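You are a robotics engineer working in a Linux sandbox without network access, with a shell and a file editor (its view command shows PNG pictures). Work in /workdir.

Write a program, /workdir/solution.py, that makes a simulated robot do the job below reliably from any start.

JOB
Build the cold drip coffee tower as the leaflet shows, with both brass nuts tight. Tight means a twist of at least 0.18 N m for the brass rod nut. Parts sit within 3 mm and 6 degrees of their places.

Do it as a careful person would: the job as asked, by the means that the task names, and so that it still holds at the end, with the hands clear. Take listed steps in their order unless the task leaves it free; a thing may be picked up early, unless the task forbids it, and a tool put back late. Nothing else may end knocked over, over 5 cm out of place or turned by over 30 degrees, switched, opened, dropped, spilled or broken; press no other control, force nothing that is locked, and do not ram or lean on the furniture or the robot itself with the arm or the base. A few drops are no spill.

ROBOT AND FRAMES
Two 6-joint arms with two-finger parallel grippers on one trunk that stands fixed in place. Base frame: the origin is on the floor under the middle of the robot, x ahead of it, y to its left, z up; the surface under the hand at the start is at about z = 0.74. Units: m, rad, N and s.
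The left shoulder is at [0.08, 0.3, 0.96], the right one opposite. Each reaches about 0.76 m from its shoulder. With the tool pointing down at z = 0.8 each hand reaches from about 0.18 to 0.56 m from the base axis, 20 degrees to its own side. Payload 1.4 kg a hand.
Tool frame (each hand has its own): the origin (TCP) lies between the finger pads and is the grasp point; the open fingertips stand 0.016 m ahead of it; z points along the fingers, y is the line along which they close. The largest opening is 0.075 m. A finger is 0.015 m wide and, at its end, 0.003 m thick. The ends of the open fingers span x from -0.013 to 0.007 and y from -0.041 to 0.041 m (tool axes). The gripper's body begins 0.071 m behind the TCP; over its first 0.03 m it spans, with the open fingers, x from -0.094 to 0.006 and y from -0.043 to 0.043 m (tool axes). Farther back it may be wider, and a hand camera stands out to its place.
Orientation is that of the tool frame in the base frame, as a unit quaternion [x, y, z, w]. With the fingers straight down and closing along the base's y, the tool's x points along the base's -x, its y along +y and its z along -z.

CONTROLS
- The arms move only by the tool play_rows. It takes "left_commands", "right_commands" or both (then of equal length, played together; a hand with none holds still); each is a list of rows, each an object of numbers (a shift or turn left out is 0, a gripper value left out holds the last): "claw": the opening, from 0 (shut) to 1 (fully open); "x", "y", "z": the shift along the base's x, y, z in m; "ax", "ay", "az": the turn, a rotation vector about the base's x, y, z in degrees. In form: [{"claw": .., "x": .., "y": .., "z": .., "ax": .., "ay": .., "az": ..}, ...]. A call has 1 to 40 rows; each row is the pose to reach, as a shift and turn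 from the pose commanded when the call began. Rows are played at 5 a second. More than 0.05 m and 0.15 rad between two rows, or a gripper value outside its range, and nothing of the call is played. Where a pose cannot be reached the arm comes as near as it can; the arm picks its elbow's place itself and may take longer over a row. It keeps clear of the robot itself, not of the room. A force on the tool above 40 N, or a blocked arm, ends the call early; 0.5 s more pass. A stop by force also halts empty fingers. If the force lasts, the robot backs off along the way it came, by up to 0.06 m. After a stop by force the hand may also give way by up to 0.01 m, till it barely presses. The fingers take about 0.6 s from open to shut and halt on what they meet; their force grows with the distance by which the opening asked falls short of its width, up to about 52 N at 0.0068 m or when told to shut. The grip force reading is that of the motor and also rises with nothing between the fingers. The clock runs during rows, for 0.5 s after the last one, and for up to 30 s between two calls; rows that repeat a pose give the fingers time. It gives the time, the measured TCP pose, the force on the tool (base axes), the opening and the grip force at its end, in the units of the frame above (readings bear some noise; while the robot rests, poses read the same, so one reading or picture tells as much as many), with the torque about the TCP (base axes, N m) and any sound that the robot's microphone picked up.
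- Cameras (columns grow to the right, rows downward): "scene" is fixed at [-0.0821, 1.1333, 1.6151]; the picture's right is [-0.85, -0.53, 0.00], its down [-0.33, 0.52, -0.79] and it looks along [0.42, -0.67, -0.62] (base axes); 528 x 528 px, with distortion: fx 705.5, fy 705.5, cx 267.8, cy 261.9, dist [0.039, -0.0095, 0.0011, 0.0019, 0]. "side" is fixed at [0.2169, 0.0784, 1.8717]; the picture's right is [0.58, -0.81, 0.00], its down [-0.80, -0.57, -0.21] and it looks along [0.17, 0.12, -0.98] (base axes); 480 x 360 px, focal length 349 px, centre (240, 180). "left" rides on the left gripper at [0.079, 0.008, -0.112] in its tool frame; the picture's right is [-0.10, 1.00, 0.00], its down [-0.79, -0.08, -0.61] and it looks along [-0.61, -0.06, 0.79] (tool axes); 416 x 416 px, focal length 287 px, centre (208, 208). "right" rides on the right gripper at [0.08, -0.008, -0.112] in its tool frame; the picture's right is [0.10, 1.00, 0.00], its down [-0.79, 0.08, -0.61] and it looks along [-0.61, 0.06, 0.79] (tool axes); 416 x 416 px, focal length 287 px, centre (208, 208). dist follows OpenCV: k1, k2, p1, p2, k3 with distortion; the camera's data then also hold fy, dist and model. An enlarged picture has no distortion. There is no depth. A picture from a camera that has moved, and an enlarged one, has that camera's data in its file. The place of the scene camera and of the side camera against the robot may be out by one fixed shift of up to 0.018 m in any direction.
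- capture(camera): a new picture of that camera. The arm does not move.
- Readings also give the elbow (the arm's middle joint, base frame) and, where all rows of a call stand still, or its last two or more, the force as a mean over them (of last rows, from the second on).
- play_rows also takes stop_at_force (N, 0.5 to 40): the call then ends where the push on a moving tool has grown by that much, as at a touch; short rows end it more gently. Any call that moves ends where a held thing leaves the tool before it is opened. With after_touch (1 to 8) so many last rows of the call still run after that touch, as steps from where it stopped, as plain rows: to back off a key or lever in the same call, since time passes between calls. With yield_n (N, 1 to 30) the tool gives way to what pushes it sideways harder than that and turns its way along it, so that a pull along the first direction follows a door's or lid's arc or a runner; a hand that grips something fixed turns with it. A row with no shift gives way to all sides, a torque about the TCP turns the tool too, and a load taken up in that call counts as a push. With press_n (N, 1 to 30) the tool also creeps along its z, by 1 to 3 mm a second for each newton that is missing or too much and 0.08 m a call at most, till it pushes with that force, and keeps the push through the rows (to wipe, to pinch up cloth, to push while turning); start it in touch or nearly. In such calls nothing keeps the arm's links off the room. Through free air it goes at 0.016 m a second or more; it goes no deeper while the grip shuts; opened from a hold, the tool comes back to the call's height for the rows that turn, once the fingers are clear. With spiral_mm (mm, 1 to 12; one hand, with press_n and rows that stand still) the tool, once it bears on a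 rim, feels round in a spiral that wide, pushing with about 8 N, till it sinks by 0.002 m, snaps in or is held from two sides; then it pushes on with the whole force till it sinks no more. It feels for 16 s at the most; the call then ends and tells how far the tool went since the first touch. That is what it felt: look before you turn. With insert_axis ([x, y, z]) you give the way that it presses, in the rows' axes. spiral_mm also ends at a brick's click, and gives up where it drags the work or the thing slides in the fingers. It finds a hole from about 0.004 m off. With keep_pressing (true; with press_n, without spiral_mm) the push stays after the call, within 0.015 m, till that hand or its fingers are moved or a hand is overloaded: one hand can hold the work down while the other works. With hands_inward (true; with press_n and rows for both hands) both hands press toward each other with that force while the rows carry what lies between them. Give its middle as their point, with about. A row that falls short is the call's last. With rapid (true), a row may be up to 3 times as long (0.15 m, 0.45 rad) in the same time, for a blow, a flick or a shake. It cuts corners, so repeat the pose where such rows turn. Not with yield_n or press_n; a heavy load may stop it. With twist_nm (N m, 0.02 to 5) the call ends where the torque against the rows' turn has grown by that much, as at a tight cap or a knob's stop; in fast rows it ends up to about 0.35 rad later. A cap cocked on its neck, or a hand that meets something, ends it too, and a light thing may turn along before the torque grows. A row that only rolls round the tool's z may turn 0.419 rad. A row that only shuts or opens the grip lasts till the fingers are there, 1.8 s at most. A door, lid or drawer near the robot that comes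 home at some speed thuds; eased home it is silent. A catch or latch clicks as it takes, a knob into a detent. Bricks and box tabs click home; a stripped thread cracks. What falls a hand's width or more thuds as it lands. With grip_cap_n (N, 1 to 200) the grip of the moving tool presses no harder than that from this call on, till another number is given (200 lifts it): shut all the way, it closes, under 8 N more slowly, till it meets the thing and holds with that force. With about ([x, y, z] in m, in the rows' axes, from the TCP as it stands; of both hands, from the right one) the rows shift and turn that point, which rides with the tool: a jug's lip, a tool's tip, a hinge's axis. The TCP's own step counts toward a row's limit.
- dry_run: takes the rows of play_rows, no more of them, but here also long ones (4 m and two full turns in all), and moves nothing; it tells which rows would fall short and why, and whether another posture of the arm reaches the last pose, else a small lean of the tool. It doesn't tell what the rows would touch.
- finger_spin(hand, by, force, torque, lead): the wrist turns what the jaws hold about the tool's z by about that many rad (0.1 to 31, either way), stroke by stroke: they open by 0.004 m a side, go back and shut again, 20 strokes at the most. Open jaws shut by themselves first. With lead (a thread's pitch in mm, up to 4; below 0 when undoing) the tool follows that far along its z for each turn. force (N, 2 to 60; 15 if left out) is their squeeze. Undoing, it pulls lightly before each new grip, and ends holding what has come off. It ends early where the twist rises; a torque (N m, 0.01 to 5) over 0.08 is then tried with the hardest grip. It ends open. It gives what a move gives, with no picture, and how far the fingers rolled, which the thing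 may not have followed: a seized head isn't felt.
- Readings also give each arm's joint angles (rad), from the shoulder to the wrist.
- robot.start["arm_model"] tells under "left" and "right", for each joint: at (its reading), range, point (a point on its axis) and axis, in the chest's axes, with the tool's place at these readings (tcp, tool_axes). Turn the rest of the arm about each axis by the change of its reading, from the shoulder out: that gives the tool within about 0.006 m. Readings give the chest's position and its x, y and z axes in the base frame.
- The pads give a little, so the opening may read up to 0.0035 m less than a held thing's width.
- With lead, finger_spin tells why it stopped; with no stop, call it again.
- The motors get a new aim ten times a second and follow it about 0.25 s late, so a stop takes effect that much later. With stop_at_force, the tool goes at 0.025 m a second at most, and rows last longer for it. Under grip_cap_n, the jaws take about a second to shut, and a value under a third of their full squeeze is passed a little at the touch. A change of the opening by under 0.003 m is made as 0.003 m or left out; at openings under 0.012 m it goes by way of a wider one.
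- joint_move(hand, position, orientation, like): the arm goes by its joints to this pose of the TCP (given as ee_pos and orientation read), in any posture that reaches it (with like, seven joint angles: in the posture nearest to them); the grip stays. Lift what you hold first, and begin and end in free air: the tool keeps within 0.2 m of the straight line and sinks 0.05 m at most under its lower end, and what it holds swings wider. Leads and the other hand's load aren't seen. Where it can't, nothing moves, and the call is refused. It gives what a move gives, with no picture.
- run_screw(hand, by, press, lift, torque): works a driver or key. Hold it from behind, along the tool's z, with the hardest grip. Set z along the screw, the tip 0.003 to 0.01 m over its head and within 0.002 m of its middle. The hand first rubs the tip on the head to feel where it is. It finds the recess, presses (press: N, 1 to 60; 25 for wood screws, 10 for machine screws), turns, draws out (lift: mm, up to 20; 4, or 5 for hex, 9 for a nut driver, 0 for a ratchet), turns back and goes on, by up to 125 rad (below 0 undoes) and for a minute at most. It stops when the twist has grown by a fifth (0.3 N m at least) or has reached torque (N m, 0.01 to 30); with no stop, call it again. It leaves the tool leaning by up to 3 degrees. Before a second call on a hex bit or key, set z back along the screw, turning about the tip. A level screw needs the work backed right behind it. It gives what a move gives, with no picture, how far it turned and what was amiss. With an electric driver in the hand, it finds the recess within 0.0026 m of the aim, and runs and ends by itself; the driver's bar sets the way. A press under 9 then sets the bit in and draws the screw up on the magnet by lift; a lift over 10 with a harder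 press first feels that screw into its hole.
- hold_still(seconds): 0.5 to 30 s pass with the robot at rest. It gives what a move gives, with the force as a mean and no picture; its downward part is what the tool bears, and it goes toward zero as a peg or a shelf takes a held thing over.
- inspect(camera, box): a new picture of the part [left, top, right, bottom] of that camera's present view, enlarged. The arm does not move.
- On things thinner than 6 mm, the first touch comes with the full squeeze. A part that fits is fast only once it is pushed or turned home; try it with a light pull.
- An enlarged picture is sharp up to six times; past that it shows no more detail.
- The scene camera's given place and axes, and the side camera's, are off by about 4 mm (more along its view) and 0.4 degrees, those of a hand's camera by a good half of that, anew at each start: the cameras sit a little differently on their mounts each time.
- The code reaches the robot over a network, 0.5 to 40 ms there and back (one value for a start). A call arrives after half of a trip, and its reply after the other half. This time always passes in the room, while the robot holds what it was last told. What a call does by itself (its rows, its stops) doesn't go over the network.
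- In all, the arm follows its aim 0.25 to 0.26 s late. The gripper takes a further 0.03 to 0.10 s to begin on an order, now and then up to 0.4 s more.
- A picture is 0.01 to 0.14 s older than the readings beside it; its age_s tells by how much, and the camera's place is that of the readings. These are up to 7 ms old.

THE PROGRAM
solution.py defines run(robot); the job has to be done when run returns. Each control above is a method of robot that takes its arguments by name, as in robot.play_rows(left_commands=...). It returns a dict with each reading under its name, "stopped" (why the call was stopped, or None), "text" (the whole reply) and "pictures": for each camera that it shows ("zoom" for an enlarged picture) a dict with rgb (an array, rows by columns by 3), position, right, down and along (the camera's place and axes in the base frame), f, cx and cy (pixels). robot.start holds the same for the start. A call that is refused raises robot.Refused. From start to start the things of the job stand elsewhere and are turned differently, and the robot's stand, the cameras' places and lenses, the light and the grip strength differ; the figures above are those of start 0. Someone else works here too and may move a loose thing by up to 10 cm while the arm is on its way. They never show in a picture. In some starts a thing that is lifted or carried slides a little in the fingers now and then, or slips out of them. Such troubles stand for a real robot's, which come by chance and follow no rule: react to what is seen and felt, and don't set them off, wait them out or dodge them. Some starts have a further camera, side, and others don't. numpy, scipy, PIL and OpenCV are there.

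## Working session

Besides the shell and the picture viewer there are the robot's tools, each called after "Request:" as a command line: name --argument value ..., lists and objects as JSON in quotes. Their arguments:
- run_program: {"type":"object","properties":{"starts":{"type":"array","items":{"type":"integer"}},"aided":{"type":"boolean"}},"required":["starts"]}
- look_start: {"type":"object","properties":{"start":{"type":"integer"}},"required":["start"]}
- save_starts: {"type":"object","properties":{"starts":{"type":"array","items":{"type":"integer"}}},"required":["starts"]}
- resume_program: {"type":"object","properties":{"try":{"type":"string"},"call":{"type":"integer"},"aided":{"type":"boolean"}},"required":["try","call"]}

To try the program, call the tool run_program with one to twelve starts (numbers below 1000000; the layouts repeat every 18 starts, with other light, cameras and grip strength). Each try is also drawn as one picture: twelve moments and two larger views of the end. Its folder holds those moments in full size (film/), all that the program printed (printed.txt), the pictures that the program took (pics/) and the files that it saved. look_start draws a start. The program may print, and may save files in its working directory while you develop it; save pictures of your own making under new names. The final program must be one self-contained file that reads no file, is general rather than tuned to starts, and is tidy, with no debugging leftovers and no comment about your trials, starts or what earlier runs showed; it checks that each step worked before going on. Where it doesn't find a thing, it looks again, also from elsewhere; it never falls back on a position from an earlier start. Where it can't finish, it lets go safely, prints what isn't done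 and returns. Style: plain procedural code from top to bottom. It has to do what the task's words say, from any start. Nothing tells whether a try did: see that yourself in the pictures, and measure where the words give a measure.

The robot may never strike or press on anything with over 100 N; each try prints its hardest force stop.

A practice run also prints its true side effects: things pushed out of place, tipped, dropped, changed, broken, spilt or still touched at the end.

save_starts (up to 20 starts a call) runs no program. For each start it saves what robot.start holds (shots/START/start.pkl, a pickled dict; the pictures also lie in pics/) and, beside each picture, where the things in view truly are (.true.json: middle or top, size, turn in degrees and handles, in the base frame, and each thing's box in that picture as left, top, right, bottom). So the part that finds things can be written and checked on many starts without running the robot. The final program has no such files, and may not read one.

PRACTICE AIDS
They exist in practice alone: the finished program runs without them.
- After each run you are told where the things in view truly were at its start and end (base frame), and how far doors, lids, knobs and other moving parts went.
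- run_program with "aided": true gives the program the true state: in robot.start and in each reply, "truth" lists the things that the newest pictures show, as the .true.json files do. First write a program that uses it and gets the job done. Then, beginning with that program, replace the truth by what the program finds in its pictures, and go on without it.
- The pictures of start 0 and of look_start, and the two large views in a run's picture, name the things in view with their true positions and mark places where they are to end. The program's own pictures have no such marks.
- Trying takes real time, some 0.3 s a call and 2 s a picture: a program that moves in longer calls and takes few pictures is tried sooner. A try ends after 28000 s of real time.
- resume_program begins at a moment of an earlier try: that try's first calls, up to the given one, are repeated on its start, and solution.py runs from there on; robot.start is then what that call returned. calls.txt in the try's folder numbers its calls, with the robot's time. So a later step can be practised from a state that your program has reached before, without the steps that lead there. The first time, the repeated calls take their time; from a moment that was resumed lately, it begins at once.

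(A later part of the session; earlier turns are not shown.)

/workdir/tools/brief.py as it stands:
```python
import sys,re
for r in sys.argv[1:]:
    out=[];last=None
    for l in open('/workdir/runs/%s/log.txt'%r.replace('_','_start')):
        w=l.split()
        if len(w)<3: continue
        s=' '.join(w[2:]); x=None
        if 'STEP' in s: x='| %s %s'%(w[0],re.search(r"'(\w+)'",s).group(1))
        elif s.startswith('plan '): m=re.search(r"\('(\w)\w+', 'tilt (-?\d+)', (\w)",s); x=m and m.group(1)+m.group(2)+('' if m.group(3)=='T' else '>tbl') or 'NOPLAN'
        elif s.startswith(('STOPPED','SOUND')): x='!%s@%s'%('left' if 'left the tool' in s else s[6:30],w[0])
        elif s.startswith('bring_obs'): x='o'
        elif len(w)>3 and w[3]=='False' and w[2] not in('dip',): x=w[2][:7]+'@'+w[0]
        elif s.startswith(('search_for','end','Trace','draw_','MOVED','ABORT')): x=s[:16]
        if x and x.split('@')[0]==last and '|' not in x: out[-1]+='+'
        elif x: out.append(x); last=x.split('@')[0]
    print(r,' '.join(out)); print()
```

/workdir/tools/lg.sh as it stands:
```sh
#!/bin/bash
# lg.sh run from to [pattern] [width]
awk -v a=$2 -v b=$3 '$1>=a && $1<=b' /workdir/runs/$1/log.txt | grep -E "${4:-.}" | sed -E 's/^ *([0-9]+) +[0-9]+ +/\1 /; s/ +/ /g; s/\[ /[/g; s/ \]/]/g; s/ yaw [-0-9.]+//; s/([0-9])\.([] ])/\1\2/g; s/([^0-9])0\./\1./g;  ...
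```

```bash
cd /workdir; python3 tools/brief.py 022_2 022_3 022_8 022_9 022_13 022_15; for s in 4 5; do echo "# $s"; tools/lg.sh 022_start$s 70 2000 'STEP|RESULT|plan |found|WAYUP|TRUTH|SOUND|Trace|ABORT|draw_|pick F|put F' 110 | uniq | head -40; done
```

```text
022_2 | 75 mat l18 o | 120 beaker l18 o++ seated@166 l60 o | 207 long l60 o | 256 long r60 o | 317 yoke l32 o | 373 cup l25 o | 418 sieve l25 o++ | 474 spreader r52 pick@482 search_for True r52 pick@493 search_for True r52 pick@504 search_for True r52 pick@515 search_for True r52 pick@526 search_for True r52 pick@537 search_for True r52 pick@548 search_for True r52 pick@559 search_for True r52 pick@570 r52 pick@575 search_for True r52 pick@586 search_for True r52 pick@597 search_for True r52 poise@608 pick@609 r52 pick@614 end real 1754 cp

022_3 | 75 mat l32 o | 109 beaker l56 o | 155 long l60 o | 204 long r60 o | 249 yoke l25 o | 301 cup l25 found@307 find_ag@307 o | 340 sieve r48 o | 378 spreader r44 o lower@406 o | 425 short l32 o | 467 short l44 o | 523 yoke l25 MOVED pick@530 l25 o | 589 nut l32 o | 824 nut r48 o | 1068 flask l32 o | 1124 valve r64 o lower@1169+++ put@1264 lower@1274+++ put@1314 lower@1326+++ put@1366 lower@1378+++ put@1421 poise@1430 line_up@1430 plan_pl@1431 put@1431 plan_pl@1431 put@1431 plan_pl@1431 put@1431 plan_pl@1431 put@1431 plan_pl@1431 put@1431 plan_pl@1431 put@1431 plan_pl@1431 put@1431 plan_pl@1431 put@1431 plan_pl@1431 put@1431 plan_pl@1431 put@1431 plan_pl@1431 put@1431 plan_pl@1431 put@1431 plan_pl@1431 put@1431 plan_pl@1431 put@1431 plan_pl@1431 put@1431 plan_pl@1431 put@1431 plan_pl@1431 put@1431 plan_pl@1431 put@1431 plan_pl@1431 put@1431 plan_pl@1431 put@1431 plan_pl@1431 put@1431 plan_pl@1431 put@1431 plan_pl@1431 put@1431 plan_pl@1431 put@1431 plan_pl@1431 put@1431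 plan_pl@1431 put@1431 plan_pl@1431 put@1431 lower@1446 ABORT end real 6453 cp

022_8 | 76 mat l25 o | 108 beaker r25 !left@121 pick@121 search_for True r25 !left@138 travel@138 line_up@138 put@138 search_for True r27>tbl l18 MOVED pick@177 l18 pick@181 search_for True l34>tbl pick@197 l30>tbl !left@213 line_up@216 put@216 found@220 find_ag@220 search_for True l18 MOVED pick@244 l18 o | 276 long l60 o | 323 long r60 !left@337 pick@337 search_for True l60 o | 385 yoke l25 o | 429 cup l39 o | 478 sieve r32 o | 553 spreader l52 found@558 find_ag@558 pick@559 travel@562 look_at@562 search_for True r32 o | 599 short l32 o | 637 short l39 o | 687 yoke l44 o | 734 nut l18 o | 954 nut r32 o | 1161 flask l39 o | 1206 valve r56 o | 1256 lid r48 o end real 6041 cp

022_9 | 75 mat r25 o | 112 beaker r18 o | 171 long r72 o | 226 long r60 o | 271 yoke l32 o | 331 cup r25 o | 370 sieve r25 o | 434 spreader l39 pick@442 search_for True l32 o | 482 short l32 o lower@511+ o+ seated@559 r39 o | 611 short r25 o | 659 yoke r25 o | 695 nut l32 o | 892 nut r25 o | 1090 flask l39 o+ | 1132 valve l52 o | 1177 lid NOPLAN draw_nearer True search_for True l52 o end real 5906 cp

022_13 | 75 mat r25 o | 110 beaker r25 o | 154 long l60 o | 195 long r60 o | 243 yoke l32 o | 304 cup r39 o | 345 sieve r39 o | 394 spreader r32 o lower@435+ | 498 short l39 o | 548 short r39 o | 593 yoke r39 o | 637 nut r48 o | 850 nut r32 o | 1077 flask l39 o | 1120 valve l76 o lower@1159+++ put@1238 lower@1253+++ put@1296 lower@1311+++ put@1356 lower@1368+++ put@1412 lower@1424+ ABORT end real 6390 cp

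022_15 | 75 mat NOPLAN draw_nearer True l48 o | 138 beaker r56 o | 171 long l60 o | 216 long r60 o | 265 yoke NOPLAN draw_ne@265 end real 935 cpu

# 4
75 ==== STEP 0 ('nut',) flip
75 plan nut [350.3 71.6 756] ('left', 'tilt 52', F) RIGHT [0 0 -1] 90 15.9s
79 found T [294.3 97.5 748] [0 0 1] .75
80 pick F
80 plan nut [294.9 97.6 740] ('left', 'tilt 18', F) 4.0s
106 TRUTH brass rod nut [.46, .307, .748] [.74, .756] 0 -131.0
106 RESULT pretend T
106 TRUTH brass rod nut [.46, .307, .748] [.74, .756] 0 -131.0
110 found T [464.6 307.9 748] [0 0 1] 1.00
114 WAYUP 1.0
114 TRUTH brass rod nut [.46, .307, .748] [.74, .756] 0 -131.0
114 plan nut [464.6 307.9 740] ('left', 'tilt 18', F) 3.7s
144 TRUTH brass rod nut [.464, .308, .748] [.74, .756] 0 -121.0
144 RESULT nut T
144 TRUTH brass rod nut [.464, .308, .748] [.74, .756] 0 -121.0
144 ==== STEP 0 ('sieve',) drop
144 plan sieve [358.7 161.7 740] ('left', 'tilt 18', F) 5.9s
161 found F [351.7 147.8 830.8] [.4 .6 .7] .12
181 found F [351.7 147.8 830.8] [.4 .6 .7] .01
196 found F [351.7 147.8 830.8] [.4 .6 .7] .03
209 found F [351.7 147.8 830.8] [.4 .6 .7] .05
209 RESULT sieve F
209 TRUTH steel stem sieve [.321, .076, .751] [.723, .779] 105 145.0
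# 5
75 ==== STEP 0 ('lid',) flip
75 plan lid [285.4 660.6 755] ('left', 'tilt 52', F) RIGHT [0 0 -1] 65 7.8s
110 found T [250.8 625.5 747.5] [0 0 1] .89
114 WAYUP 1.0
114 TRUTH wooden flask lid [.264, .618, .747] [.74, .755] 180 -177.0
114 plan lid [250.8 625.5 740] ('left', 'tilt 11', F) 3.6s
139 TRUTH wooden flask lid [.265, .631, .747] [.74, .755] 180 -174.0
139 RESULT pretend T
139 TRUTH wooden flask lid [.265, .631, .747] [.74, .755] 180 -174.0
143 found F [250.8 639.8 745.3] [0 -0 1] .49
162 found T [250.7 634.3 747.5] [0 0 1] .67
166 WAYUP -1.0
166 TRUTH wooden flask lid [.265, .631, .747] [.74, .755] 180 -174.0
166 plan lid [250.7 634.3 755] ('left', 'tilt 52', F) RIGHT [0 0 -1] 65 2.3s
196 found T [254.5 624.5 747.5] [0 0 1] .83
200 WAYUP 1.0
200 TRUTH wooden flask lid [.268, .615, .747] [.74, .755] 0 -159.0
200 plan lid [254.5 624.5 740] ('left', 'tilt 11', F) 4.6s
225 TRUTH wooden flask lid [.265, .635, .747] [.74, .755] 0 -156.0
225 RESULT lid T
225 TRUTH wooden flask lid [.265, .635, .747] [.74, .755] 0 -156.0
225 ==== STEP 0 ('spreader',) flip
225 plan spreader [498.1 -86.7 754] ('right', 'tilt 52', F) RIGHT [0 0 -1] 65 2.5s
233 pick F
237 found T [499.9 -86 747] [0 0 1] .59
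237 plan spreader [499.9 -86 740] ('right', 'tilt 25', F) 5.7s
240 found T [605.8 -157 771] [0 0 1] 1.00
241 pick F
245 found F [502.6 -85.6 747] [0 0 1] .46
264 found T [499.8 -85.9 747] [0 0 1] .79
264 plan spreader [499.8 -85.9 740] ('right', 'tilt 18', F) 3.7s
319 put F
364 put F
407 put F
450 put F
496 put F
526 ABORT
```

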